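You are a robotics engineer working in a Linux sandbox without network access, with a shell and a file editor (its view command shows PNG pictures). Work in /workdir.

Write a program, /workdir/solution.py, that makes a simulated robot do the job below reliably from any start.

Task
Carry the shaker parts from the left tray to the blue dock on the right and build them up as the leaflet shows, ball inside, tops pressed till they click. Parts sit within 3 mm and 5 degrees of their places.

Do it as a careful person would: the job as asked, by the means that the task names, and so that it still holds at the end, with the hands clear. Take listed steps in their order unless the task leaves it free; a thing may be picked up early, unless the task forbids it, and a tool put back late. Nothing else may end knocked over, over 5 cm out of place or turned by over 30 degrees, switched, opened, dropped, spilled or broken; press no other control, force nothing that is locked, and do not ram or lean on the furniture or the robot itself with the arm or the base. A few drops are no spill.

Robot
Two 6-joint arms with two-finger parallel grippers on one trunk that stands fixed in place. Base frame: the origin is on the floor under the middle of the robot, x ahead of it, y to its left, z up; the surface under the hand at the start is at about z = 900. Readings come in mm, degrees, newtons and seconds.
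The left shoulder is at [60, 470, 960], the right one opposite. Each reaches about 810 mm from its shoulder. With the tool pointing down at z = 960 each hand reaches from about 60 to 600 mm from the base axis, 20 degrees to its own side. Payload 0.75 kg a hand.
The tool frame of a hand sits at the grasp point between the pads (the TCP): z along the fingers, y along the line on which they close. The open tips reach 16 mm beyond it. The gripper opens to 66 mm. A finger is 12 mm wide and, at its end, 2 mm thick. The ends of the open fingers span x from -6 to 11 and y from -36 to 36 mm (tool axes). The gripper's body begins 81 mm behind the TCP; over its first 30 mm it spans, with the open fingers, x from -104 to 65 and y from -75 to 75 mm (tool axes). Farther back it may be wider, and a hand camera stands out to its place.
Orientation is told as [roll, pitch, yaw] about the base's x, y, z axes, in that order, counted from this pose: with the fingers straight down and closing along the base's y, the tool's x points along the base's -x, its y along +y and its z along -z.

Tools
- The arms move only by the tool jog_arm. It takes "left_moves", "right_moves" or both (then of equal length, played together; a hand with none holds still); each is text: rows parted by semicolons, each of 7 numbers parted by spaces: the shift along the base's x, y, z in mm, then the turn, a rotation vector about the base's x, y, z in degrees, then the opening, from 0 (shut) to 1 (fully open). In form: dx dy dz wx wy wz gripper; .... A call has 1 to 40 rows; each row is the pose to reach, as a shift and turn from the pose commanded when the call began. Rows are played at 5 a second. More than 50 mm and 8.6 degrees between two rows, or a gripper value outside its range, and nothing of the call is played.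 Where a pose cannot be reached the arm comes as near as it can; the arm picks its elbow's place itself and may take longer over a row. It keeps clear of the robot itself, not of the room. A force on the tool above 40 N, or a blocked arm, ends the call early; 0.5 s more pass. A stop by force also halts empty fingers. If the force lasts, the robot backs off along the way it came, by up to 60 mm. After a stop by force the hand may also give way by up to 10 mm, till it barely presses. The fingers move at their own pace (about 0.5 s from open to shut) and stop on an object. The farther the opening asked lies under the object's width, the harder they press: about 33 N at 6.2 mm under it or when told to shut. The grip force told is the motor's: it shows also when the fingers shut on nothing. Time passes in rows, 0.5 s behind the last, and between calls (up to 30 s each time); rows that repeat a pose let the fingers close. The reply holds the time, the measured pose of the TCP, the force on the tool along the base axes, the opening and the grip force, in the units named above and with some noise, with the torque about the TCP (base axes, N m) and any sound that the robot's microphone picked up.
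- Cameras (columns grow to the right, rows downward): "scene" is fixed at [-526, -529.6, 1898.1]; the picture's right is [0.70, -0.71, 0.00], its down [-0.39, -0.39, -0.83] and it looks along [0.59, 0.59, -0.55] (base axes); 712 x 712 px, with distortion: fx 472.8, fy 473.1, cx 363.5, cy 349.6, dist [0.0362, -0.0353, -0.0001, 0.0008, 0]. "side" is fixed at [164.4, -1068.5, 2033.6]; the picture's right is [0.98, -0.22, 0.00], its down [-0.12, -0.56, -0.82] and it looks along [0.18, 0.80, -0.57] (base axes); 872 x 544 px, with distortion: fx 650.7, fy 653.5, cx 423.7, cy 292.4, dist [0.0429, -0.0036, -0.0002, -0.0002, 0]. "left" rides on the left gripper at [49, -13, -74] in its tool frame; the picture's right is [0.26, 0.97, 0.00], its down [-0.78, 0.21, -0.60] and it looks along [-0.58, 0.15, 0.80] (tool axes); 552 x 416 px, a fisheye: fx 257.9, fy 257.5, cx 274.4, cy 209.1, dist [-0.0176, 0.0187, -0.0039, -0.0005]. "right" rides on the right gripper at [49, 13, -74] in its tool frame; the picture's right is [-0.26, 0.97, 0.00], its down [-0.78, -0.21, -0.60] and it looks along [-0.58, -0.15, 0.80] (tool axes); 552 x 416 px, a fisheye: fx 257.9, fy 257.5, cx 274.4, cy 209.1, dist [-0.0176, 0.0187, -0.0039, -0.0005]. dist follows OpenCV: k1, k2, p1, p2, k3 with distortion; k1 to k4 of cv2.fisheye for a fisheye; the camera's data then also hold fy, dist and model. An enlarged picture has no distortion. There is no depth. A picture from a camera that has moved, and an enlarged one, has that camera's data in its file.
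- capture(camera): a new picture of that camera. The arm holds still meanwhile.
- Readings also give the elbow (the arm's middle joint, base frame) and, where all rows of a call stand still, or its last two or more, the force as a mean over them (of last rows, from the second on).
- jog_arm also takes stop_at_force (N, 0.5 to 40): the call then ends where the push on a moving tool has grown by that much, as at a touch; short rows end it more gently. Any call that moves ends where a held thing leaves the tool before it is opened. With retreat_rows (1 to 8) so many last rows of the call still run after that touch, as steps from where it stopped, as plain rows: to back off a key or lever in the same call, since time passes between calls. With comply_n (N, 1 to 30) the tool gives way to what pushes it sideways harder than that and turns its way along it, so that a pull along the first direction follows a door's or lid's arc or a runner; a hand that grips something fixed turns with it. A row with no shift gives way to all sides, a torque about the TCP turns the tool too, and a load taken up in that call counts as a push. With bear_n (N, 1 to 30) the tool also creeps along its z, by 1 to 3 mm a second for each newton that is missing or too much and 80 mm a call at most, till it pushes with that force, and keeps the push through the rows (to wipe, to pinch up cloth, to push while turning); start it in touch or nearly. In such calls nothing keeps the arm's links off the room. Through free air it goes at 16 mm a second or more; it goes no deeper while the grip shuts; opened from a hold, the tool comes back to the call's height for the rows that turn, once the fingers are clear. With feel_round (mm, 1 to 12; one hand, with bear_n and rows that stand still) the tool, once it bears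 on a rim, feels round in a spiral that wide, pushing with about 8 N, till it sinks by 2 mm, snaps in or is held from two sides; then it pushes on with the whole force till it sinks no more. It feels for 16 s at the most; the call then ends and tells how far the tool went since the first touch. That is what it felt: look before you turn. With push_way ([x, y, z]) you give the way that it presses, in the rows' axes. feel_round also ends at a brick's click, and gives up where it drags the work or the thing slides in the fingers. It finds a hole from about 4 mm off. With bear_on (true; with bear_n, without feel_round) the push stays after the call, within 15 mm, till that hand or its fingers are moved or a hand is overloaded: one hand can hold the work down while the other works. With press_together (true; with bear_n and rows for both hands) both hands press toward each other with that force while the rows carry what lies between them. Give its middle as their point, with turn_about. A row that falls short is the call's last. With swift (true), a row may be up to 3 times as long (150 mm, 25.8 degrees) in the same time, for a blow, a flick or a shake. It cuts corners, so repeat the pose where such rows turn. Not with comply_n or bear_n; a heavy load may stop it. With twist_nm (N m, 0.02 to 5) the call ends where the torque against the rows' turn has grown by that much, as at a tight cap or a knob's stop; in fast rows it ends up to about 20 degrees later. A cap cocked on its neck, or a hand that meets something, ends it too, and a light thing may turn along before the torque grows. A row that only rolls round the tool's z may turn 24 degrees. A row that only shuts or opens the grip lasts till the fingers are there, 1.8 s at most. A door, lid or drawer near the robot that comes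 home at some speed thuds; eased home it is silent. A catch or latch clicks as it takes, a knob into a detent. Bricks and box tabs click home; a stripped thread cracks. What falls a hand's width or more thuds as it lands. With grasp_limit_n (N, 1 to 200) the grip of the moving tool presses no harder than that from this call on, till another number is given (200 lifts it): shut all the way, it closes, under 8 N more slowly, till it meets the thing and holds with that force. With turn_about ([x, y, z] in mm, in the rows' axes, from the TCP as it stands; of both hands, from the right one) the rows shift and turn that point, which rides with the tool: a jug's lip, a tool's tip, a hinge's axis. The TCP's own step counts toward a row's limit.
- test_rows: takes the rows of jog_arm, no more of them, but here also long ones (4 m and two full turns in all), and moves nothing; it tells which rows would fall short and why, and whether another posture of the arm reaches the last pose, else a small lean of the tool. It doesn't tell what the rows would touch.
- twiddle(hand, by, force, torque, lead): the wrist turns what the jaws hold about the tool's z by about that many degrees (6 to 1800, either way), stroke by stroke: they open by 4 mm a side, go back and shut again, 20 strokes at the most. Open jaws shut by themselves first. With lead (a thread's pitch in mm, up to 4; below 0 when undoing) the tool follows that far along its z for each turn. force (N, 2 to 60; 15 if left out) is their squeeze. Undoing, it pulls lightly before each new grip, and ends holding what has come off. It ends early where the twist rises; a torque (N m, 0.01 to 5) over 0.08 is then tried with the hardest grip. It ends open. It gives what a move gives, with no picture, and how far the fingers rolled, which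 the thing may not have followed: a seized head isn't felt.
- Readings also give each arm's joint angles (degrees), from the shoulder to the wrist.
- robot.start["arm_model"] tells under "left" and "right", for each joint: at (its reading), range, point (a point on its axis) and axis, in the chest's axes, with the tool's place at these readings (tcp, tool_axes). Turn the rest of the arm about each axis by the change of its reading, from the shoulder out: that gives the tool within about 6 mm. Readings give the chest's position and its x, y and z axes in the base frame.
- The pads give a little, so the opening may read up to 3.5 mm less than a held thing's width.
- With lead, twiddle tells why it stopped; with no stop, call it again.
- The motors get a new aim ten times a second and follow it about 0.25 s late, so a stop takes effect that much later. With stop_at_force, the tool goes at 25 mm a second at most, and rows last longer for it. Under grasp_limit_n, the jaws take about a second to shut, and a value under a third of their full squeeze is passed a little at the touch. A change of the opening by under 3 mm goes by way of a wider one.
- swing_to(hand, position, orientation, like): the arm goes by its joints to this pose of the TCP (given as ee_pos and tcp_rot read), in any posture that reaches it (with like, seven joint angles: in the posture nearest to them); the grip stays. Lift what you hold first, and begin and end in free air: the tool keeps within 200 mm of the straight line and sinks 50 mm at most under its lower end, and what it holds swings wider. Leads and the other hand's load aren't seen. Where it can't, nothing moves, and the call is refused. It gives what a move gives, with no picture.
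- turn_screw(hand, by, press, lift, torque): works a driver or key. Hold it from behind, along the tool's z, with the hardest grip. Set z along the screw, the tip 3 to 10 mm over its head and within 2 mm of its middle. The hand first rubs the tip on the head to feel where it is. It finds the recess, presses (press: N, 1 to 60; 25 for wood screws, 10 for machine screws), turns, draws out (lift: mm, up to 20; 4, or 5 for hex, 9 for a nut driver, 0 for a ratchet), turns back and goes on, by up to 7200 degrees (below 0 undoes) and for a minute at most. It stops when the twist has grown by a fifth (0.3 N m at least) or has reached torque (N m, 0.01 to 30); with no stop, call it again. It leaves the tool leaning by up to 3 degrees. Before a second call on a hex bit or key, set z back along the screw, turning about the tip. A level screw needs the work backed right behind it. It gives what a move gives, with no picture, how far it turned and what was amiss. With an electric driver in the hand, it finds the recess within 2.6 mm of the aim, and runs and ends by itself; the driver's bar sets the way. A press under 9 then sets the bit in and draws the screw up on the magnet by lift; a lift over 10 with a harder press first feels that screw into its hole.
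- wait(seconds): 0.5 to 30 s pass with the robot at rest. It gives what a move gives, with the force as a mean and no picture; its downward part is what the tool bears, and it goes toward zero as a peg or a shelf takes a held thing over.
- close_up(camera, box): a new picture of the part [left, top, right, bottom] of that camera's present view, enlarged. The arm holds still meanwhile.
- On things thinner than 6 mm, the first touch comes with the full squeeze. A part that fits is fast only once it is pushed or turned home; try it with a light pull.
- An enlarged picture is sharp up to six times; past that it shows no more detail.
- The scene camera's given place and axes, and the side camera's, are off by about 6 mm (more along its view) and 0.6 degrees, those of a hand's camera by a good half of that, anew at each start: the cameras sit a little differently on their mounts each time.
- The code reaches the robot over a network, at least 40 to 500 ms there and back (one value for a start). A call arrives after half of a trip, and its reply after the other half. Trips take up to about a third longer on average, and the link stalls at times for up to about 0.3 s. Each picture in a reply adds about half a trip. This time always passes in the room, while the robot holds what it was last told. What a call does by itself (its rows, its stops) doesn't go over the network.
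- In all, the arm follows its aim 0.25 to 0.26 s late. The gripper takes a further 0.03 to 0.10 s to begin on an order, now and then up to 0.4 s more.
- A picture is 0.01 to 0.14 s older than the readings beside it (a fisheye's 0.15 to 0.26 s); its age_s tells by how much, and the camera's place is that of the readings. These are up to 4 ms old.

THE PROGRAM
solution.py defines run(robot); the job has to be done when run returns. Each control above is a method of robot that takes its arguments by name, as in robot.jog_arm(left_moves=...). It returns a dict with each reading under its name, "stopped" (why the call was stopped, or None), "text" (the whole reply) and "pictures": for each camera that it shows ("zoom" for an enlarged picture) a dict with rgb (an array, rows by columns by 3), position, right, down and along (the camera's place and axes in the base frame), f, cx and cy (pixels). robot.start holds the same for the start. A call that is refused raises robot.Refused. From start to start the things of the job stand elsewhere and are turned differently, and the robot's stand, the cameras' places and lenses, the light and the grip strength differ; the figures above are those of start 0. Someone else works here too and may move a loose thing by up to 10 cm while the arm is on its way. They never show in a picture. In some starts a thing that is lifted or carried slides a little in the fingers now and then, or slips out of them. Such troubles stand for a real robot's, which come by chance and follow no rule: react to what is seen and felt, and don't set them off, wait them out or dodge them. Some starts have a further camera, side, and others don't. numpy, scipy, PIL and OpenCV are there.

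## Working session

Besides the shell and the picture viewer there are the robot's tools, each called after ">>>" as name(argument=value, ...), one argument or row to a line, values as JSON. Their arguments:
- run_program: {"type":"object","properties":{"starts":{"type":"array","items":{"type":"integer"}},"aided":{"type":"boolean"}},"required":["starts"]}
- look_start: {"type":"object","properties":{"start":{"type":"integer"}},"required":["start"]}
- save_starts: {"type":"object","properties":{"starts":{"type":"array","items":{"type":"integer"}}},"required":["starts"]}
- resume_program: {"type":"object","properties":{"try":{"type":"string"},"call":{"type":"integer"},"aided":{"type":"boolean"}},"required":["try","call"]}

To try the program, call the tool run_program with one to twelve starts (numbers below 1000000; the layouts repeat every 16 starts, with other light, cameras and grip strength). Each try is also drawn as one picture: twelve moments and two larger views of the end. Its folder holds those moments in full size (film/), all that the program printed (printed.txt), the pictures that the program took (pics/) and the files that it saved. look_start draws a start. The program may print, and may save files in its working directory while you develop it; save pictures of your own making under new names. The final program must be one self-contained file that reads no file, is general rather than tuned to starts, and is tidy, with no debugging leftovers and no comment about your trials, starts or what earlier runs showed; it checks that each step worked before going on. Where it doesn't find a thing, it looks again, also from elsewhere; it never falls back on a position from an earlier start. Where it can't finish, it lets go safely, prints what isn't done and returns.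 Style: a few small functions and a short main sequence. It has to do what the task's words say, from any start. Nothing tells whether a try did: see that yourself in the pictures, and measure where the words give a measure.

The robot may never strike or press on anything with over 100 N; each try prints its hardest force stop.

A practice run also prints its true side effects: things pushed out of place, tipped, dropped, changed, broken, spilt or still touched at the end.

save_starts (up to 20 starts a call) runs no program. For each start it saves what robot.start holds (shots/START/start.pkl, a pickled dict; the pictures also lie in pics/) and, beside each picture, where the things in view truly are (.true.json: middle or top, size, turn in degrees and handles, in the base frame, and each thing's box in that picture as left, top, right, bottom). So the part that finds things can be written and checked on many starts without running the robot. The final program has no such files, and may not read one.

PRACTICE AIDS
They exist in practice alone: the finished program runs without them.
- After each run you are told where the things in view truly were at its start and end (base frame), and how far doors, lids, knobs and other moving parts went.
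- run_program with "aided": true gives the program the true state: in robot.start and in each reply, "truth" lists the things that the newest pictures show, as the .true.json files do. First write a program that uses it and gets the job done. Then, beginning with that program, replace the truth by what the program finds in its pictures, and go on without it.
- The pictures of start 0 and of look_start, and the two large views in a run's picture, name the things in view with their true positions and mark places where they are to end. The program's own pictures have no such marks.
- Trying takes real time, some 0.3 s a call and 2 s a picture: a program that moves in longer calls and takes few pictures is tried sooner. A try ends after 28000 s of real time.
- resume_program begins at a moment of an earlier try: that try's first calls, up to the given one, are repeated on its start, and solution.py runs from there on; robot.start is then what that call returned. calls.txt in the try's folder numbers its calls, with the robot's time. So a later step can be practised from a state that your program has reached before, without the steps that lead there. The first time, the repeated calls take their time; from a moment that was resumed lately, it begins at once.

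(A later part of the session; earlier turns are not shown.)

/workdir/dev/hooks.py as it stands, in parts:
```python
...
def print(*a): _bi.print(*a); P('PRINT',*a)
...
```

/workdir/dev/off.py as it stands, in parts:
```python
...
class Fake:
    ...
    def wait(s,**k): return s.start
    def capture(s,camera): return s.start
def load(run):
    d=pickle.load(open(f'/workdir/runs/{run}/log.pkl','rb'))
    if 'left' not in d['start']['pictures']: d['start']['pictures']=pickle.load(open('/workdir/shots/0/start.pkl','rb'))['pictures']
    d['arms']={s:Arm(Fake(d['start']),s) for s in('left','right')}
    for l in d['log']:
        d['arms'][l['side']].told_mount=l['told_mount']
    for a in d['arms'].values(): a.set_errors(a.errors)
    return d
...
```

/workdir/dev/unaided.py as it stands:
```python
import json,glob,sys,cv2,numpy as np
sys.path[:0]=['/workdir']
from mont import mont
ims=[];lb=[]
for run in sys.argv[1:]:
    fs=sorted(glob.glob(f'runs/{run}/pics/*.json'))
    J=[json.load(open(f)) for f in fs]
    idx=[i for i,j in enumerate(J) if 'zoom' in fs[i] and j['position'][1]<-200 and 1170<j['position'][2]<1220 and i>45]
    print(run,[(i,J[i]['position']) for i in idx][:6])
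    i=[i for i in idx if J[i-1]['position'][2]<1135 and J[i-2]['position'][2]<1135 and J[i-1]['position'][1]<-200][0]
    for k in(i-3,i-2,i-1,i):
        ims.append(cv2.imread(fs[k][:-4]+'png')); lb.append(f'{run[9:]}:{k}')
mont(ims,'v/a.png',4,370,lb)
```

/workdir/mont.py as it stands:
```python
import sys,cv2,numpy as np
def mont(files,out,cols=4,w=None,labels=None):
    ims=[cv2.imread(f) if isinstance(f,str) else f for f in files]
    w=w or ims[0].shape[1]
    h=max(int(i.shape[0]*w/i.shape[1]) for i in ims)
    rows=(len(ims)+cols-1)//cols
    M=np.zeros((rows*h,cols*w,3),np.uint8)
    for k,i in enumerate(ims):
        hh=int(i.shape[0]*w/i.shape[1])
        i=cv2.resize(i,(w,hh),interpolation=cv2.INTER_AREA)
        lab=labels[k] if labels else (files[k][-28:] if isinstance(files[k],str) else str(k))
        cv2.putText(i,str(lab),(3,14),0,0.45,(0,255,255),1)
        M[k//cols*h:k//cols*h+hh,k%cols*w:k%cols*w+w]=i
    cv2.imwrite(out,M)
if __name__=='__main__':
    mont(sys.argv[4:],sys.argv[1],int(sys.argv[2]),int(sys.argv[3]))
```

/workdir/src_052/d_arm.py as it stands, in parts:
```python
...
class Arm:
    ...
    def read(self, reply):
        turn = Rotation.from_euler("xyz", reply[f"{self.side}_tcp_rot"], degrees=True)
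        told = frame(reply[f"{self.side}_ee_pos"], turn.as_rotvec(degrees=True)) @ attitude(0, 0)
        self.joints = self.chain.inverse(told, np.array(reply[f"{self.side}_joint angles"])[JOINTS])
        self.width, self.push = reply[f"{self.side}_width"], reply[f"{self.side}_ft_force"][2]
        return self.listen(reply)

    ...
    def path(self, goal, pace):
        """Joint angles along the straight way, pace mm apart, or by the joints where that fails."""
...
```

```bash
cd /workdir && cat > dev/pp.py <<'EOF'
"""pictures of an unaided run between two calls"""
import json,glob,os,sys,cv2
sys.path[:0]=['/workdir']
from mont import mont
run,a,b=sys.argv[1],int(sys.argv[2]),int(sys.argv[3])
fs=sorted((int(os.path.basename(f).split('_')[0]),f) for f in glob.glob(f'runs/{run}/pics/*.json'))
fs=[(n,f) for n,f in fs if a<=n<=b]
print(*[(n,[round(v) for v in json.load(open(f))['position']]) for n,f in fs])
if len(sys.argv)>4: mont([cv2.imread(f[:-4]+'png') for n,f in fs],'v/a.png',int(sys.argv[4]),300,[str(n) for n,f in fs])
EOF
python dev/pp.py 052_start11213 150 200 5; sed -n 166,184p runs/052_start11213/calls.txt | tr '\n' ';'; echo; python dev/pp.py 052_start11222 560 660
```

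```text
(150, [249, 146, 1237]) (153, [265, 269, 1237]) (157, [290, 369, 1235]) (161, [463, 500, 1128]) (166, [464, 495, 1106]) (175, [464, 496, 1068]) (179, [465, 498, 1100]) (187, [237, 369, 1291]) (192, [265, -310, 1211]) (196, [283, 378, 1237]) (197, [283, 378, 1237]) (198, [284, 378, 1238]) (199, [284, 378, 1238]) (200, [284, 377, 1238])
166 241.3 s wait;167 241.4 s close_up;168 242.0 s close_up;169 245.0 s close_up;170 246.3 s close_up;171 248.0 s close_up;172 252.4 s jog_arm;173 253.5 s wait;174 253.6 s close_up;175 254.3 s close_up;176 257.9 s close_up;177 263.6 s jog_arm;178 264.7 s wait;179 264.8 s close_up;180 271.1 s jog_arm;181 272.2 s wait;182 272.3 s close_up;183 272.6 s close_up;184 275.8 s close_up;
(561, [362, -388, 1188]) (564, [362, -389, 1172]) (584, [359, -387, 1142]) (591, [306, -399, 1229]) (612, [306, -398, 1226]) (617, [160, 276, 1232]) (618, [160, 275, 1232]) (621, [130, 146, 1249]) (622, [130, 145, 1249]) (626, [245, 68, 1070]) (631, [245, 66, 1050]) (636, [244, 66, 1016]) (645, [268, 295, 1292]) (650, [304, -409, 1210]) (654, [158, 270, 1236]) (655, [158, 270, 1236]) (658, [125, 142, 1250]) (659, [125, 142, 1250]) (660, [124, 141, 1250])
```

View /workdir/v/a.png

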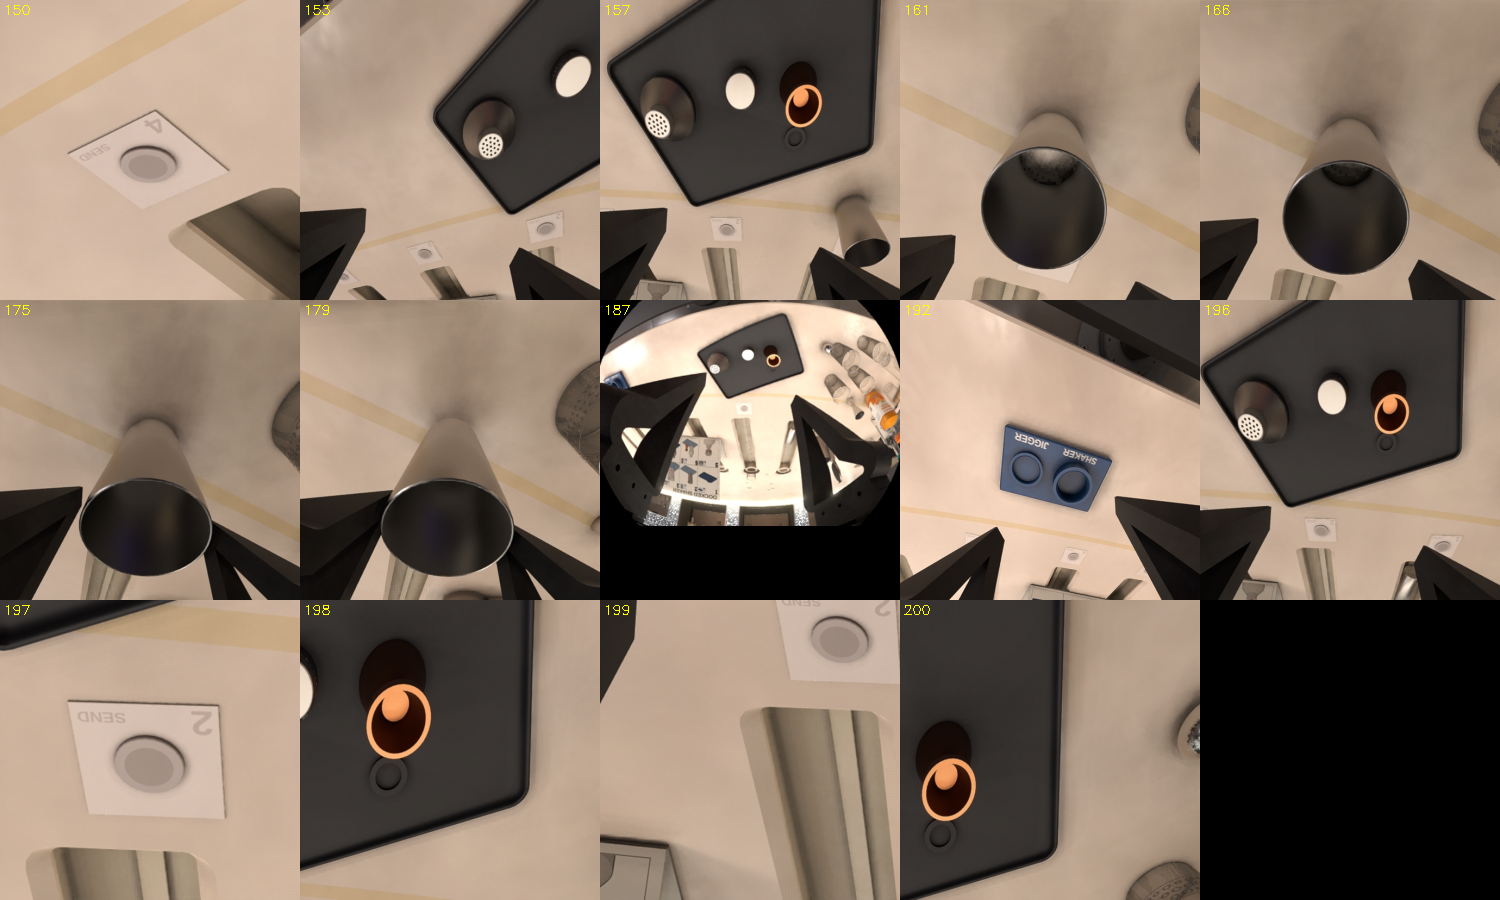

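```bash
cd /workdir && python dev/pp.py 052_start11222 617 650 5
```

```text
(617, [160, 276, 1232]) (618, [160, 275, 1232]) (621, [130, 146, 1249]) (622, [130, 145, 1249]) (626, [245, 68, 1070]) (631, [245, 66, 1050]) (636, [244, 66, 1016]) (645, [268, 295, 1292]) (650, [304, -409, 1210])
```

View /workdir/v/a.png

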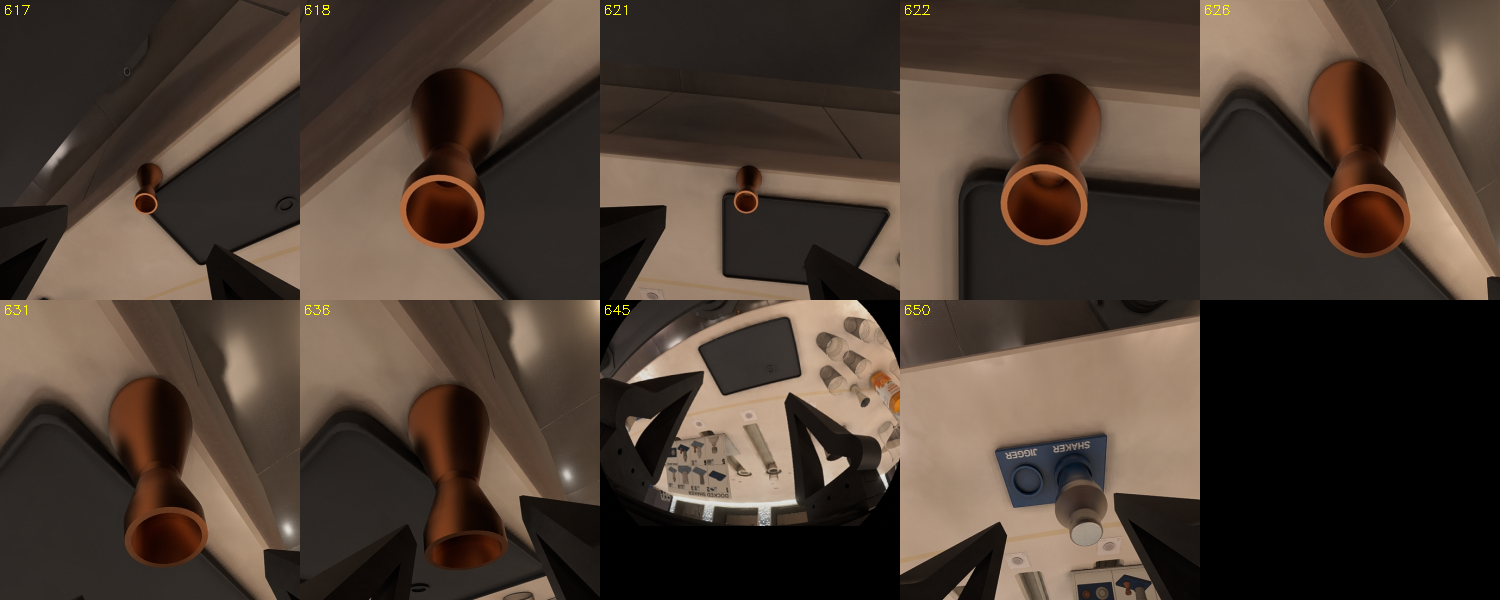

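```bash
cd /workdir && cat > dev/falls.py <<'EOF'
"""every logged fall: where the part was, and how it lay afterwards"""
import pickle,sys,os,re,numpy as np
np.set_printoptions(precision=0,suppress=True,linewidth=200)
N={'shaker tin':53,'chilling ball':16,'strainer top':26,'shaker cap':11.5,'copper jigger':35.6}
for run in sorted(os.listdir('runs')):
    if not re.match(sys.argv[1],run) or not os.path.exists(f'runs/{run}/out.txt') or not os.path.exists(f'runs/{run}/log.pkl'): continue
    txt=open(f'runs/{run}/out.txt').read()
    ev=re.findall(r'\[(\d+)\] (STOPPED[^\n]*left the tool|INJECTED)[^\n]*',txt)
    if not ev: continue
    try: d=pickle.load(open(f'runs/{run}/log.pkl','rb'))
    except Exception as e: print(run,'?'); continue
    for c,kind in ev:
        c=int(c); P=[p for p in d.get('plays',[]) if p['call']<=c]
        if not P: continue
        p=P[-1]; before=[l for l in d['log'] if l['call']<c and l.get('items') and l['side']==p['side']][-1]
        name={'tin':'shaker tin','ball':'chilling ball','strainer':'strainer top','cap':'shaker cap','jigger':'copper jigger'}
        picks=[l['items'][0][0] for l in d['log'] if l['call']<c and l.get('items') and 'pick' in l['stack']]
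        n=name[picks[-1]]
        after=[t for l in d['log'] if l['call']>c for t in l['truth'] or [] if t['name']==n][:3]
        print(run,kind[:3],n[:12],p['side'][0],'tcp',p['pose'][:3,3],'/'.join(p['stack'][:4]),'->',[(np.array(t['centre']),t.get('tilt')) for t in after[-1:]])
EOF
python dev/falls.py '0' 2>&1 | sed 's/array(//g; s/\.,/,/g' | cut -c1-170
```

```text
018_start3 STO shaker tin r tcp [ 374. -440. 1040.] nudge/land/lower/put_on -> [([ 371, -438,  969.]), 0)]
018_start3 STO copper jigge r tcp [ 418.  -27. 1097.] move/travel/bring_over/put_on -> [([347,  -8, 918.]), 93)]
019_start13 INJ shaker tin l tcp [ 466.  331. 1061.] follow/travel/set_down/shift -> [([544, 410, 926.]), 87)]
019_start13 INJ chilling bal l tcp [ 342.  380. 1044.] follow/travel/set_down/shift -> [([322, 405, 920.]), 145)]
019_start13 INJ strainer top r tcp [ 402. -216. 1123.] follow/travel/bring_over/put_on -> [([400,  72, 923.]), 115)]
019_start13 INJ shaker cap l tcp [338.  25. 952.] follow/travel/set_down/shift -> [([335,  20, 911.]), 0)]
019_start13 INJ copper jigge l tcp [ 358.  238. 1020.] follow/travel/set_down/shift -> [([354, 313, 939.]), 0)]
019_start4 INJ shaker tin l tcp [ 366.   16. 1020.] follow/travel/set_down/shift -> [([220,  39, 863.]), 140)]
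019_start5 INJ strainer top r tcp [ 450. -299. 1114.] follow/travel/bring_over/put_on -> [([ 430, -241,  926.]), 0)]
019_start5 INJ shaker cap l tcp [364.  28. 964.] follow/travel/set_down/shift -> [([374,  92, 911.]), 0)]
019_start6 INJ shaker tin r tcp [ 454. -358. 1071.] follow/travel/bring_over/put_on -> [([ 338, -216,   25.]), 87)]
019_start7 INJ shaker tin l tcp [ 425.   97. 1040.] follow/travel/set_down/shift -> [([444, 133, 957.]), 0)]
019_start7 INJ chilling bal l tcp [439. 122. 980.] follow/travel/set_down/shift -> [([398, 163, 920.]), 57)]
019_start7 INJ strainer top r tcp [ 430. -387. 1091.] follow/move/settle/bring_over -> [([ 421, -389, 1040.]), 0)]
019_start7 INJ copper jigge l tcp [ 377.  203. 1003.] follow/travel/set_down/shift -> [([378, 282, 939.]), 0)]
019_start9 INJ shaker tin l tcp [ 547.  368. 1035.] follow/move/travel/set_down -> [([469, 371, 935.]), 93)]
019_start9 INJ chilling bal l tcp [366.  28. 965.] follow/travel/set_down/shift -> [([364,  50, 916.]), 19)]
019_start9 STO strainer top r tcp [368. -10. 988.] follow/move/park/let_go -> [([359, -11, 926.]), 0)]
019_start9 STO copper jigge l tcp [ 415.  164. 1020.] follow/travel/set_down/shift -> [([412, 177, 939.]), 0)]
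019_start9 INJ copper jigge l tcp [ 364.  -10. 1006.] follow/travel/set_down/shift -> [([387, 134, 921.]), 87)]
019_start9 STO copper jigge r tcp [ 368.  -12. 1002.] follow/move/pick/fetch -> [([364, -12, 935.]), 0)]
020_start10 STO copper jigge r tcp [ 431.  -53. 1006.] follow/travel/bring_over/put_on -> [([404, -35, 918.]), 93)]
020_start10 STO copper jigge r tcp [ 445. -273. 1095.] follow/travel/bring_over/put_on -> [([ 384, -187,  918.]), 93)]
020_start12 STO shaker tin r tcp [ 378. -335. 1061.] follow/move/park/let_go -> [([ 370, -338,  969.]), 0)]
020_start12 STO strainer top r tcp [316.  27. 990.] follow/move/park/let_go -> [([300,  34, 926.]), 0)]
024_start322 STO strainer top l tcp [456. 130. 994.] follow/move/park/let_go -> [([469, 141, 926.]), 0)]
024_start324 STO strainer top l tcp [370. 228. 987.] follow/move/park/let_go -> [([369, 229, 930.]), 0)]
024_start324 STO strainer top l tcp [367. 228. 990.] follow/move/park/let_go -> [([365, 230, 930.]), 0)]
026_start328 STO shaker tin l tcp [ 318.   28. 1039.] follow/travel/set_down/shift -> [([368, -43, 926.]), 87)]
026_start328 STO shaker tin r tcp [370. -84. 970.] follow/move/park/let_go -> [([373, -40, 925.]), 87)]
026_start328 STO copper jigge r tcp [ 317.   26. 1011.] follow/move/pick/fetch -> [([311,  28, 935.]), 0)]
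027_start329 STO strainer top l tcp [334. 204. 991.] follow/move/park/let_go -> [([329, 205, 930.]), 0)]
027_start329 STO strainer top l tcp [336. 206. 994.] follow/move/park/let_go -> [([329, 205, 934.]), 8)]
027_start334 STO chilling bal l tcp [364.  25. 974.] follow/travel/set_down/shift -> [([374,  34, 916.]), 116)]
027_start334 STO strainer top l tcp [385. 231. 998.] follow/move/park/let_go -> [([382, 235, 930.]), 0)]
027_start334 STO copper jigge l tcp [ 470.   84. 1006.] follow/move/pick/shift -> [([474,  90, 935.]), 0)]
028_start323 STO shaker tin r tcp [ 308.  -50. 1038.] follow/move/park/let_go -> [([297, -45, 953.]), 0)]
030_start330 STO copper jigge l tcp [ 548.   21. 1005.] follow/move/pick/shift -> [([553,  13, 935.]), 0)]
031_start4804 STO shaker tin r tcp [ 417. -320. 1077.] follow/travel/bring_over/put_on -> [([ 308, -229,  925.]), 87)]
031_start4804 STO copper jigge r tcp [ 367.  -15. 1004.] follow/move/park/let_go -> [([368, -12, 935.]), 0)]
031_start4804 STO copper jigge r tcp [ 389. -196. 1103.] follow/travel/bring_over/put_on -> [([ 422, -136,  918.]), 93)]
031_start4804 STO copper jigge r tcp [ 449. -161.  959.] follow/move/pick/shift -> [([ 412, -145,  918.]), 93)]
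031_start4804 STO copper jigge r tcp [ 437. -171.  965.] follow/move/park/let_go -> [([ 411, -143,  918.]), 93)]
031_start4806 STO shaker tin r tcp [ 395. -203. 1044.] follow/travel/bring_over/put_on -> [([ 395, -124,  953.]), 0)]
031_start4806 STO shaker tin r tcp [ 363. -184. 1030.] follow/move/park/let_go -> [([ 363, -185,  953.]), 0)]
031_start4806 STO copper jigge l tcp [ 285.  144. 1101.] follow/move/travel/set_down -> [([277,  71, 918.]), 93)]
031_start4815 STO shaker tin r tcp [ 372.  -49. 1042.] follow/move/pick/fetch -> [([373, -54, 953.]), 0)]
031_start4815 STO shaker tin r tcp [ 372.  -49. 1042.] follow/move/park/let_go -> [([373, -54, 953.]), 0)]
031_start4815 STO strainer top r tcp [410.  -9. 991.] follow/move/park/let_go -> [([416, -17, 926.]), 0)]
031_start4815 STO copper jigge l tcp [ 562.  236. 1021.] follow/travel/set_down/shift -> [([607, 238, 918.]), 93)]
033_start4809 STO copper jigge r tcp [ 390. -201. 1112.] follow/travel/bring_over/put_on -> [([ 409, -152,  918.]), 93)]
033_start6401 STO shaker tin r tcp [ 409.   21. 1047.] follow/move/park/let_go -> [([417,  26, 953.]), 0)]
033_start6401 STO strainer top r tcp [414. -14. 992.] follow/move/park/let_go -> [([405,   1, 926.]), 0)]
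033_start6401 STO copper jigge r tcp [ 436. -137. 1091.] follow/travel/bring_over/put_on -> [([375, -37, 918.]), 93)]
033_start6402 STO strainer top l tcp [403. 167. 982.] follow/move/park/let_go -> [([402, 165, 926.]), 0)]
033_start6402 STO copper jigge l tcp [ 312.  140. 1000.] follow/travel/set_down/shift -> [([295, 198, 918.]), 93)]
040_start7210 STO strainer top l tcp [414.  87. 993.] follow/move/park/let_go -> [([422,  79, 930.]), 0)]
041_start8018 STO copper jigge l tcp [ 309.  159. 1002.] follow/travel/set_down/shift -> [([294, 190, 918.]), 93)]
041_start8052 STO copper jigge l tcp [ 530.  160. 1010.] follow/move/park/let_go -> [([535, 200, 918.]), 93)]
041_start8052 STO copper jigge r tcp [ 391. -185. 1094.] follow/travel/bring_over/put_on -> [([ 432, -129,  918.]), 93)]
041_start8074 STO chilling bal r tcp [ 472. -436. 1069.] follow/move/bring_over/put_in_ball -> [([ 475, -437,  936.]), 10)]
044_start9608 STO strainer top r tcp [318.  28. 996.] follow/move/park/let_go -> [([326,  19, 926.]), 0)]
044_start9611 STO strainer top l tcp [310. 275. 995.] follow/move/park/let_go -> [([311, 274, 930.]), 0)]
048_start9609 STO shaker tin r tcp [ 367.  -14. 1034.] follow/move/park/let_go -> [([367, -13, 953.]), 0)]
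050_start7210 STO strainer top r tcp [ 458. -201.  998.] follow/travel/bring_over/put_on -> [([ 429, -118,  926.]), 0)]
051_start9608 STO shaker tin l tcp [ 352.   40. 1041.] follow/travel/set_down/shift -> [([420,  -5, 926.]), 87)]
051_start9608 STO strainer top r tcp [ 356. -140. 1004.] follow/travel/bring_over/put_on -> [([344, -59, 926.]), 0)]
```

```bash
cd /workdir && cat dev/exppluck.py; cat dev/expball.py | head -50; python dev/unaided.py 052_start11219 052_start11218 052_start11223
```

```text
# ======== development: plucking the tin
def offs(scene):
    arm=scene.right; approach(scene,arm,BALL.centre(scene.goal(BALL)),0,0,260)
    b=sight(scene,arm,BALL,(scene.goal(BALL),STANDING)); t={o['name']:o for o in LAST['truth']}
    return b.pose,np.subtract(t['chilling ball']['centre'],t['shaker tin']['centre'])[:2],t['shaker tin']['centre']
def pluck(scene,d,side):
    arm=scene.right
    def aim():
        top=place(scene.poses[TIN]@frame(UP*(TIN.height-6)))
        return frame(top)@attitude(bearing(top-arm.shoulder),0)@frame([0,3*side,0]-TIP)
    travel(scene,arm,raised(aim(),25)); arm.settle(raised(aim(),14),1.5)
    scene.poses[TIN]=measure(scene,arm,MOUTH,(scene.poses[TIN],SEATED)); goal=aim()
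    arm.land(goal,beyond=0); arm.centre(goal)
    w=2*(TIN.radius_at(TIN.height-6)+3-d)
    arm.grip(w,6); arm.rest(); w1=arm.width
    tipped=measure(scene,arm,MOUTH,(scene.poses[TIN],HELD))
    sh=(inv(goal)@(tipped-scene.poses[TIN])@frame(UP*TIN.height))[:3,3]
    arm.grip(FULL_OPEN); arm.land(goal,beyond=0)
    back=measure(scene,arm,MOUTH,(scene.poses[TIN],SEATED))
    sb=(inv(goal)@(back-scene.poses[TIN])@frame(UP*TIN.height))[:3,3]
    arm.move(raised(goal,30),8)
    return goal,w1-w,sh,sb
def _run(robot):
    scene, mishaps = Scene(Arm(robot,'left'), Arm(robot,'right')), (Trouble, robot.Refused); calibrate(scene); arm=scene.right
    for part in(TIN,BALL): persist(scene,part,mishaps)
    p,t,c=offs(scene); P('EXP start',place(p-scene.goal(BALL)),t,c)
    for k,d in enumerate(DD):
        side=1 if k%2 else -1
        goal,dw,sh,sb=pluck(scene,d,side); p,t,c=offs(scene)
        P('EXP',d,side,'dw %.1f'%dw,'tipped',sh[:2]*side,'back',sb[:2]*side,'ball',place(p)[:2],'true(tool)',(goal[:2,:2].T@t)*side,c[:2])
DD=[1,1,1.5,1.5,2,2,2.5,2.5,3,3,2,2,1.5,1.5]


# ======== development: how the ball falls and rolls
def TT(arm):
    r=arm.robot.close_up(camera=arm.side,box=[176,108,376,308]); t={o['name']:o for o in r['truth']}
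    return [(t[n]['centre'],t[n]['tilt'],t[n]['yaw']) for n in('chilling ball','shaker tin','strainer top') if n in t and t[n]['centre'][1]<0]
def drops(scene):
    arm=scene.right; find(scene,BALL); shift(scene,BALL)
    spot=scene.lane(0,-170)
    for k in range(20):
        cost,grasp=plan(scene,arm,BALL,frame(spot+82*UP)@SPINS); pick(scene,arm,BALL,grasp)
        target=placing(scene,arm,frame(spot+82*UP)@SPINS); goal=target@inv(arm.hold)
        travel(scene,arm,raised(goal,20)); arm.settle(raised(goal,5),2); arm.land(goal,beyond=0)
        check_hold(scene,arm); before=arm.pose@arm.hold; p0=arm.pose; t0=[t['centre'] for t in LAST['truth'] if t['name']=='chilling ball']; h=BALL.centre(arm.hold); w=arm.width
        m=k%4
        if m==0: arm.grip(36,6)
        if m==1: arm.grip(38,1)
        if m==2: arm.grip(29,3); arm.rest(); check_hold_=arm.width; arm.grip(38,1)
        if m==3: arm.grip(36,30)
        arm.load=None; arm.rest(); p1=arm.pose
        guess=frame([*place(before)[:2],COUNTER]); s=sight(scene,arm,BALL,(guess,STANDING)); t1=[(t['centre'],t['tilt']) for t in LAST['truth'] if t['name']=='chilling ball']
        P('DROP',m,'hold',h,'w',w,'hand',gap(p1,p0)[:3],'ball',(BALL.centre(s.pose)-BALL.centre(before)),'%.2f'%s.match,'true',np.subtract(t1[0][0],t0[0]) if t0 and t1 else None,t1 and t1[0][1],'y axis',p0[:2,1])
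        scene.poses[BALL]=s.pose
        if s.match<0.6: find(scene,BALL)
def landings(scene,mishaps):
    arm=scene.right
    for part in(TIN,BALL): persist(scene,part,mishaps)
    find(scene,STRAINER); fetch(scene,STRAINER)
    def down(goal):
        while gap(arm.pose,goal)[2]>2.5 and arm.push<9:
            arm.nudge(goal,1.5)
            if gap(arm.pose,goal)[2]<11: P('STEP',gap(arm.pose,goal)[:3],arm.push,*TT(arm))
    for off in [(0,0),(1,0),(-1,0),(0,1),(0,-1),(2,0),(-2,0),(0,2),(0,-2),(0,0)]:
        target=bring_over(scene,STRAINER); goal=frame((*off,0))@target@inv(arm.hold); P('TRIAL',off); down(goal); arm.relax(goal)
    for way in [(1,0,0),(0,1,0)]:
        for s in [*np.arange(.5,4,.5),*np.arange(3,-4,-.5),*np.arange(-3,.1,.5)]:
            for _ in range(2): arm.nudge(frame(np.multiply(way,s))@goal,np.clip(gap(arm.pose,goal)[2]-3,-.5,.5))
            P('SIDE',gap(arm.pose,goal)[:3],arm.push,*TT(arm))
def _run(robot):
    scene, mishaps = Scene(Arm(robot,'left'), Arm(robot,'right')), (Trouble, robot.Refused); calibrate(scene)
    if OUT['key'] in DROPKEYS: drops(scene)
    else: landings(scene,mishaps)
DROPKEYS=(1622.3,1401.0)
052_start11219 [(56, [256.6, -445.8, 1211.4]), (101, [368.7, -419.2, 1194.7]), (116, [259.5, -432.0, 1202.1]), (117, [258.5, -433.0, 1199.1]), (126, [296.5, -427.0, 1182.3]), (133, [423.2, -218.0, 1214.8])]
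052_start11218 [(48, [263.2, -298.5, 1202.2]), (93, [354.6, -204.9, 1183.0]), (112, [273.4, -282.4, 1199.4]), (113, [273.9, -281.9, 1197.9]), (130, [319.9, -250.0, 1186.8]), (131, [320.6, -248.7, 1176.6])]
052_start11223 [(83, [402.3, -376.7, 1202.2]), (100, [389.1, -385.1, 1176.8]), (103, [311.5, -395.9, 1203.6]), (104, [311.1, -395.7, 1207.8]), (120, [366.2, -391.3, 1189.4]), (121, [366.5, -389.2, 1175.0])]
```

View /workdir/v/a.png

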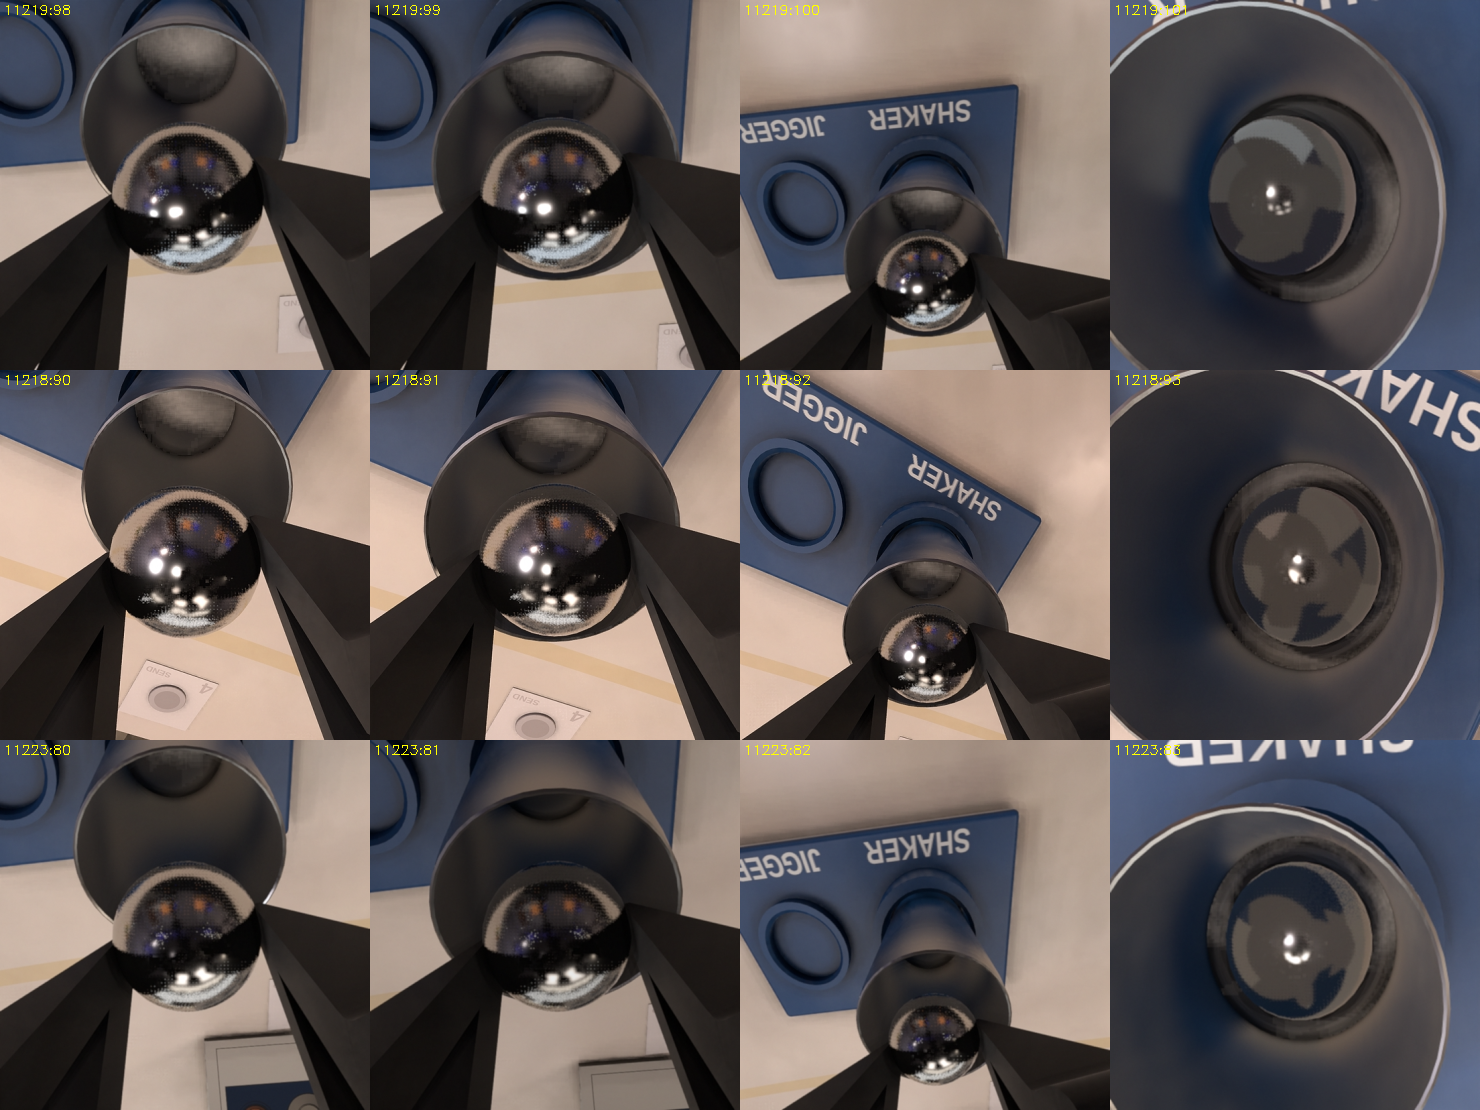

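```bash
cd /workdir && python - <<'EOF'
import glob,json,os
run='052_start11219'
fs=sorted(glob.glob(f'runs/{run}/pics/*.json'))
for i in range(96,103): print(i,os.path.basename(fs[i]),json.load(open(fs[i]))['position'])
L=[l.split() for l in open(f'runs/{run}/calls.txt') if l[0].isdigit()]
pics=[k for k,l in enumerate(L) if l[3] in('capture','close_up')]
n0=len([f for f in fs if os.path.basename(f).startswith('000')])
a,b=pics[98-n0],pics[101-n0]
print(*[' '.join(l) for l in L[a:b+1]],sep='; ')
EOF
head -3 runs/052_start11219/calls.txt; cat dev/replay.py | head -30
```

```text
96 364_zoom.json [274.7, -84.5, 1036.1]
97 369_zoom.json [324.2, -437.2, 1158.8]
98 372_zoom.json [324.5, -432.8, 1144.2]
99 386_zoom.json [323.5, -432.6, 1118.4]
100 388_zoom.json [323.5, -432.6, 1118.2]
101 406_zoom.json [368.7, -419.2, 1194.7]
102 411_zoom.json [172.3, 222.6, 1231.2]
330 475.9 s close_up; 331 477.8 s jog_arm; 332 478.6 s jog_arm; 333 479.4 s jog_arm; 334 480.2 s jog_arm; 335 481.0 s jog_arm; 336 481.8 s jog_arm; 337 482.6 s jog_arm; 338 483.4 s jog_arm; 339 484.2 s jog_arm; 340 485.0 s jog_arm; 341 485.8 s jog_arm; 342 486.7 s jog_arm; 343 487.8 s wait; 344 487.9 s close_up; 345 489.7 s wait; 346 489.8 s close_up; 347 491.1 s jog_arm; 348 491.9 s jog_arm; 349 492.8 s jog_arm; 350 493.6 s jog_arm; 351 494.4 s jog_arm; 352 495.2 s jog_arm; 353 496.0 s jog_arm; 354 496.8 s jog_arm; 355 497.6 s jog_arm; 356 498.8 s jog_arm; 357 499.9 s wait; 358 501.5 s jog_arm; 359 503.9 s jog_arm; 360 505.6 s jog_arm; 361 507.0 s jog_arm; 362 508.1 s wait; 363 508.2 s close_up
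1 1.1 s wait
2 1.2 s capture
3 2.4 s wait


# ======== development: play logged aims again, with the truth after each
def _run(robot):
    RUN,A,B=REPLAY
    d=_pk.load(open(f'/workdir/runs/{RUN}/log.pkl','rb')); robot.start=d['start']; arm=Arm(robot,'right'); arm.set_errors(d['x'][18:36])
    plays=[p for p in d['plays'] if p['side']=='right']; arm.aim=[p for p in plays if p['call']<=A][-1]['aim']; arm.opening=girth(STRAINER)-11
    for p in plays:
        if A<p['call']<=B:
            arm.play([p['aim']]); t={o['name']:o for o in robot.close_up(camera='right',box=[176,108,376,308])['truth']}
            P(p['call'],place(arm.pose).round(1),place(p['pose']).round(1),arm.push,*[(*map(int,t[n]['centre']),t[n]['tilt']) for n in('chilling ball','shaker tin','strainer top') if n in t])
REPLAY=('024_start323',350,364)
```

```bash
cd /workdir && cat > dev/exprel.py <<'EOF'
def run(robot):
    def T(tag):
        r=robot.capture(camera='right'); t={o['name']:o for o in r['truth']}; w=robot.wait(seconds=0.5)
        print(tag,[(t[n]['centre'],t[n]['tilt'],t[n]['yaw']) for n in('chilling ball','shaker tin') if n in t],w['right_ee_pos'],w['right_tcp_rot'],w['right_width'],w['right_gripper_force'])
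    def G(*ws,**k):
        r=robot.jog_arm(right_moves='; '.join('0 0 0 0 0 0 %.3f'%(w/66) for w in ws),**k); print('G',ws[-1],r['right_ee_pos'],r['right_width'],r.get('heard'),r['stopped'])
    SEQ(G,T)
EOF
(cat dev/exprel.py; echo "def SEQ(G,T): G(35,35); T('after')") > solution.py
```

```text
(no output)
```

>>> resume_program(
  try="052_start11219",
  call=355,
  aided=true,
)

```text
start 11219: the program ran to its end; ended at 500 s after 3 calls; force stops 0; side effects: none; picture: runs/053_start11219/film.png
truly, at the start (base frame, mm): shaker tin middle [252.0, 371.0, 953.0], turned -40.0 degrees; chilling ball middle [361.0, 292.0, 920.0], turned -59.0 degrees; copper jigger middle [431.0, -8.0, 935.0], turned 92.0 degrees; strainer top middle [288.0, 87.0, 930.0], turned -110.0 degrees; shaker cap middle [362.0, 66.0, 915.0], turned -100.0 degrees; drying tray middle [341.0, 177.0, 906.0], turned -89.0 degrees; plastic cup middle [350.0, 410.0, 944.0], turned -90.0 degrees; plastic cup middle [460.0, 410.0, 944.0], turned 10.0 degrees; lane three send button middle [557.0, -130.0, 902.0], slid to -0.0 (shut 0.0, open 2.0); lane two send button middle [571.0, 102.0, 902.0], slid to -0.0 (shut 0.0, open 2.0); plastic cup middle [310.0, 510.0, 944.0], turned 60.0 degrees; plastic cup middle [420.0, 500.0, 944.0], turned -40.0 degrees; lane one send button middle [600.0, 336.0, 902.0], slid to -0.0 (shut 0.0, open 2.0)
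truly, at the end (base frame, mm): shaker tin middle [371.0, -438.0, 969.0], turned -67.0 degrees; chilling ball middle [369.0, -441.0, 936.0], turned 102.0 degrees; copper jigger middle [431.0, -8.0, 935.0], turned 92.0 degrees; strainer top middle [288.0, 87.0, 930.0], turned -110.0 degrees; shaker cap middle [362.0, 66.0, 915.0], turned -100.0 degrees; shaker dock middle [370.0, -470.0, 920.0], turned -90.0 degrees; lane four send button middle [561.0, -362.0, 902.0], slid to -0.0 (shut 0.0, open 2.0); plastic cup middle [310.0, 510.0, 944.0], turned 60.0 degrees; lane five send button middle [579.0, -594.0, 902.0], slid to -0.0 (shut 0.0, open 2.0); plastic cup middle [350.0, 410.0, 944.0], turned -90.0 degrees; plastic cup middle [420.0, 500.0, 944.0], turned -40.0 degrees; tall glass middle [350.0, 640.0, 975.0], turned -90.0 degrees; plastic cup middle [460.0, 410.0, 944.0], turned 10.0 degrees; lid middle [530.0, 650.0, 1129.0], turned -70.0 degrees; lane three send button middle [557.0, -130.0, 902.0], slid to -0.0 (shut 0.0, open 2.0); drying tray middle [341.0, 177.0, 906.0], turned -89.0 degrees
truly, parts that move: lane three send button slides from 0 (shut) to 2 (open) mm: -0 at the start, -0 to -0 on the way, -0 at the end; lane two send button slides from 0 (shut) to 2 (open) mm: -0 at the start, -0 to -0 on the way, -0 at the end; lane one send button slides from 0 (shut) to 2 (open) mm: -0 at the start, -0 to -0 on the way, -0 at the end; lane four send button slides from 0 (shut) to 2 (open) mm: -0 at the start, -0 to -0 on the way, -0 at the end; lane five send button slides from 0 (shut) to 2 (open) mm: -0 at the start, -0 to -0 on the way, -0 at the end
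G 35 [375.0, -434.9, 1032.0] 34.5 None None
after [([369.0, -441.0, 936.0], 6, 102.0), ([371.0, -438.0, 969.0], 0, -67.0)] [374.9, -434.9, 1031.8] [2.2, -0.8, 9.2] 34.5 0.0
```

```bash
cd /workdir && (cat dev/exprel.py; echo "def SEQ(G,T): T('before'); G(24,26,28,29,29); T('eased'); G(35,35); T('after')") > solution.py
```

```text
(no output)
```

>>> resume_program(
  try="052_start11219",
  call=355,
  aided=true,
)

```text
start 11219: the program ran to its end; ended at 504 s after 8 calls; force stops 0; side effects: none; picture: runs/054_start11219/film.png
truly, at the start (base frame, mm): shaker tin middle [252.0, 371.0, 953.0], turned -40.0 degrees; chilling ball middle [361.0, 292.0, 920.0], turned -59.0 degrees; copper jigger middle [431.0, -8.0, 935.0], turned 92.0 degrees; strainer top middle [288.0, 87.0, 930.0], turned -110.0 degrees; shaker cap middle [362.0, 66.0, 915.0], turned -100.0 degrees; drying tray middle [341.0, 177.0, 906.0], turned -89.0 degrees; plastic cup middle [350.0, 410.0, 944.0], turned -90.0 degrees; plastic cup middle [460.0, 410.0, 944.0], turned 10.0 degrees; lane three send button middle [557.0, -130.0, 902.0], slid to -0.0 (shut 0.0, open 2.0); lane two send button middle [571.0, 102.0, 902.0], slid to -0.0 (shut 0.0, open 2.0); plastic cup middle [310.0, 510.0, 944.0], turned 60.0 degrees; plastic cup middle [420.0, 500.0, 944.0], turned -40.0 degrees; lane one send button middle [600.0, 336.0, 902.0], slid to -0.0 (shut 0.0, open 2.0)
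truly, at the end (base frame, mm): shaker tin middle [371.0, -438.0, 969.0], turned -67.0 degrees; chilling ball middle [371.0, -436.0, 936.0], turned 102.0 degrees; copper jigger middle [431.0, -8.0, 935.0], turned 92.0 degrees; strainer top middle [288.0, 87.0, 930.0], turned -110.0 degrees; shaker cap middle [362.0, 66.0, 915.0], turned -100.0 degrees; shaker dock middle [370.0, -470.0, 920.0], turned -90.0 degrees; lane four send button middle [561.0, -362.0, 902.0], slid to -0.0 (shut 0.0, open 2.0); plastic cup middle [310.0, 510.0, 944.0], turned 60.0 degrees; lane five send button middle [579.0, -594.0, 902.0], slid to -0.0 (shut 0.0, open 2.0); plastic cup middle [350.0, 410.0, 944.0], turned -90.0 degrees; plastic cup middle [420.0, 500.0, 944.0], turned -40.0 degrees; tall glass middle [350.0, 640.0, 975.0], turned -90.0 degrees; plastic cup middle [460.0, 410.0, 944.0], turned 10.0 degrees; lid middle [530.0, 650.0, 1129.0], turned -70.0 degrees; lane three send button middle [557.0, -130.0, 902.0], slid to -0.0 (shut 0.0, open 2.0); drying tray middle [341.0, 177.0, 906.0], turned -89.0 degrees
truly, parts that move: lane three send button slides from 0 (shut) to 2 (open) mm: -0 at the start, -0 to -0 on the way, -0 at the end; lane two send button slides from 0 (shut) to 2 (open) mm: -0 at the start, -0 to -0 on the way, -0 at the end; lane one send button slides from 0 (shut) to 2 (open) mm: -0 at the start, -0 to -0 on the way, -0 at the end; lane five send button slides from 0 (shut) to 2 (open) mm: -0 at the start, -0 to -0 on the way, -0 at the end; lane four send button slides from 0 (shut) to 2 (open) mm: -0 at the start, -0 to -0 on the way, -0 at the end
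before [([371.0, -438.0, 1020.0], 4, 102.0), ([371.0, -438.0, 969.0], 0, -67.0)] [374.4, -435.2, 1032.5] [2.3, -0.6, 9.2] 30.1 20.5
G 29 [375.2, -434.7, 1031.4] 30.9 None None
eased [([371.0, -437.0, 1019.0], 4, 102.0), ([371.0, -438.0, 969.0], 0, -67.0)] [375.1, -434.7, 1031.2] [2.2, -0.8, 9.3] 30.9 6.5
G 35 [375.1, -434.4, 1031.1] 35.1 None None
after [([371.0, -436.0, 936.0], 7, 102.0), ([371.0, -438.0, 969.0], 0, -67.0)] [375.1, -434.4, 1031.1] [2.4, -0.8, 9.3] 35.1 0.1
```

```bash
cd /workdir && (cat dev/exprel.py; cat <<'EOF'
def SEQ(G,T):
    T('before'); T('again')
    for k in range(5): G(21,21)
    for k in range(3): G(*[21]*10)
    T('still'); G(*[21]*10,35,35); T('after')
    for k in range(3): G(21,21); G(35,35)
    for k in range(3): G(35,35)
EOF
) > solution.py
```

```text
(no output)
```

>>> resume_program(
  try="052_start11219",
  call=355,
  aided=true,
)

```text
start 11219: the program ran to its end; ended at 529 s after 26 calls; force stops 0; side effects: none; picture: runs/055_start11219/film.png
truly, at the start (base frame, mm): shaker tin middle [252.0, 371.0, 953.0], turned -40.0 degrees; chilling ball middle [361.0, 292.0, 920.0], turned -59.0 degrees; copper jigger middle [431.0, -8.0, 935.0], turned 92.0 degrees; strainer top middle [288.0, 87.0, 930.0], turned -110.0 degrees; shaker cap middle [362.0, 66.0, 915.0], turned -100.0 degrees; drying tray middle [341.0, 177.0, 906.0], turned -89.0 degrees; plastic cup middle [350.0, 410.0, 944.0], turned -90.0 degrees; plastic cup middle [460.0, 410.0, 944.0], turned 10.0 degrees; lane three send button middle [557.0, -130.0, 902.0], slid to -0.0 (shut 0.0, open 2.0); lane two send button middle [571.0, 102.0, 902.0], slid to -0.0 (shut 0.0, open 2.0); plastic cup middle [310.0, 510.0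, 944.0], turned 60.0 degrees; plastic cup middle [420.0, 500.0, 944.0], turned -40.0 degrees; lane one send button middle [600.0, 336.0, 902.0], slid to -0.0 (shut 0.0, open 2.0)
truly, at the end (base frame, mm): shaker tin middle [371.0, -438.0, 969.0], turned -67.0 degrees; chilling ball middle [370.0, -439.0, 936.0], turned 102.0 degrees; copper jigger middle [431.0, -8.0, 935.0], turned 92.0 degrees; strainer top middle [288.0, 87.0, 930.0], turned -110.0 degrees; shaker cap middle [362.0, 66.0, 915.0], turned -100.0 degrees; shaker dock middle [370.0, -470.0, 920.0], turned -90.0 degrees; lane four send button middle [561.0, -362.0, 902.0], slid to -0.0 (shut 0.0, open 2.0); plastic cup middle [310.0, 510.0, 944.0], turned 60.0 degrees; lane five send button middle [579.0, -594.0, 902.0], slid to -0.0 (shut 0.0, open 2.0); plastic cup middle [350.0, 410.0, 944.0], turned -90.0 degrees; plastic cup middle [420.0, 500.0, 944.0], turned -40.0 degrees; tall glass middle [350.0, 640.0, 975.0], turned -90.0 degrees; plastic cup middle [460.0, 410.0, 944.0], turned 10.0 degrees; lid middle [530.0, 650.0, 1129.0], turned -70.0 degrees; lane three send button middle [557.0, -130.0, 902.0], slid to -0.0 (shut 0.0, open 2.0); drying tray middle [341.0, 177.0, 906.0], turned -89.0 degrees
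truly, parts that move: lane three send button slides from 0 (shut) to 2 (open) mm: -0 at the start, -0 to -0 on the way, -0 at the end; lane two send button slides from 0 (shut) to 2 (open) mm: -0 at the start, -0 to -0 on the way, -0 at the end; lane one send button slides from 0 (shut) to 2 (open) mm: -0 at the start, -0 to -0 on the way, -0 at the end; lane five send button slides from 0 (shut) to 2 (open) mm: -0 at the start, -0 to -0 on the way, -0 at the end; lane four send button slides from 0 (shut) to 2 (open) mm: -0 at the start, -0 to -0 on the way, -0 at the end
before [([371.0, -438.0, 1020.0], 4, 102.0), ([371.0, -438.0, 969.0], 0, -67.0)] [374.4, -435.2, 1032.5] [2.3, -0.6, 9.2] 30.1 20.5
again [([371.0, -438.0, 1020.0], 4, 102.0), ([371.0, -438.0, 969.0], 0, -67.0)] [374.4, -435.1, 1032.1] [2.3, -0.6, 9.2] 30.1 20.1
G 21 [374.4, -435.1, 1031.9] 30.1 None None
G 21 [374.3, -435.0, 1031.8] 30.1 None None
G 21 [374.3, -435.0, 1031.6] 30.1 None None
G 21 [374.2, -435.0, 1031.7] 30.1 None None
G 21 [374.2, -434.9, 1031.5] 30.1 None None
G 21 [374.1, -434.9, 1031.2] 30.1 None None
G 21 [374.0, -434.6, 1030.7] 30.1 None None
G 21 [374.0, -434.5, 1030.5] 30.1 None None
still [([370.0, -437.0, 1018.0], 4, 102.0), ([371.0, -438.0, 969.0], 0, -67.0)] [374.0, -434.5, 1030.4] [2.3, -0.4, 9.3] 30.1 20.5
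G 35 [374.0, -434.5, 1030.2] 34.4 None None
after [([370.0, -439.0, 936.0], 3, 102.0), ([371.0, -438.0, 969.0], 0, -67.0)] [374.1, -434.5, 1030.2] [2.3, -0.4, 9.3] 34.4 0.1
G 21 [374.0, -434.5, 1030.2] 20.3 None None
G 35 [374.1, -434.6, 1030.2] 34.5 None None
G 21 [374.2, -434.7, 1030.2] 20.6 None None
G 35 [374.1, -434.5, 1030.2] 34.6 None None
G 21 [374.2, -434.5, 1030.2] 20.7 None None
G 35 [374.3, -434.6, 1030.2] 34.4 None None
G 35 [374.3, -434.6, 1030.3] 34.4 None None
G 35 [374.4, -434.6, 1030.3] 34.4 None None
G 35 [374.4, -434.6, 1030.3] 34.4 None None
```

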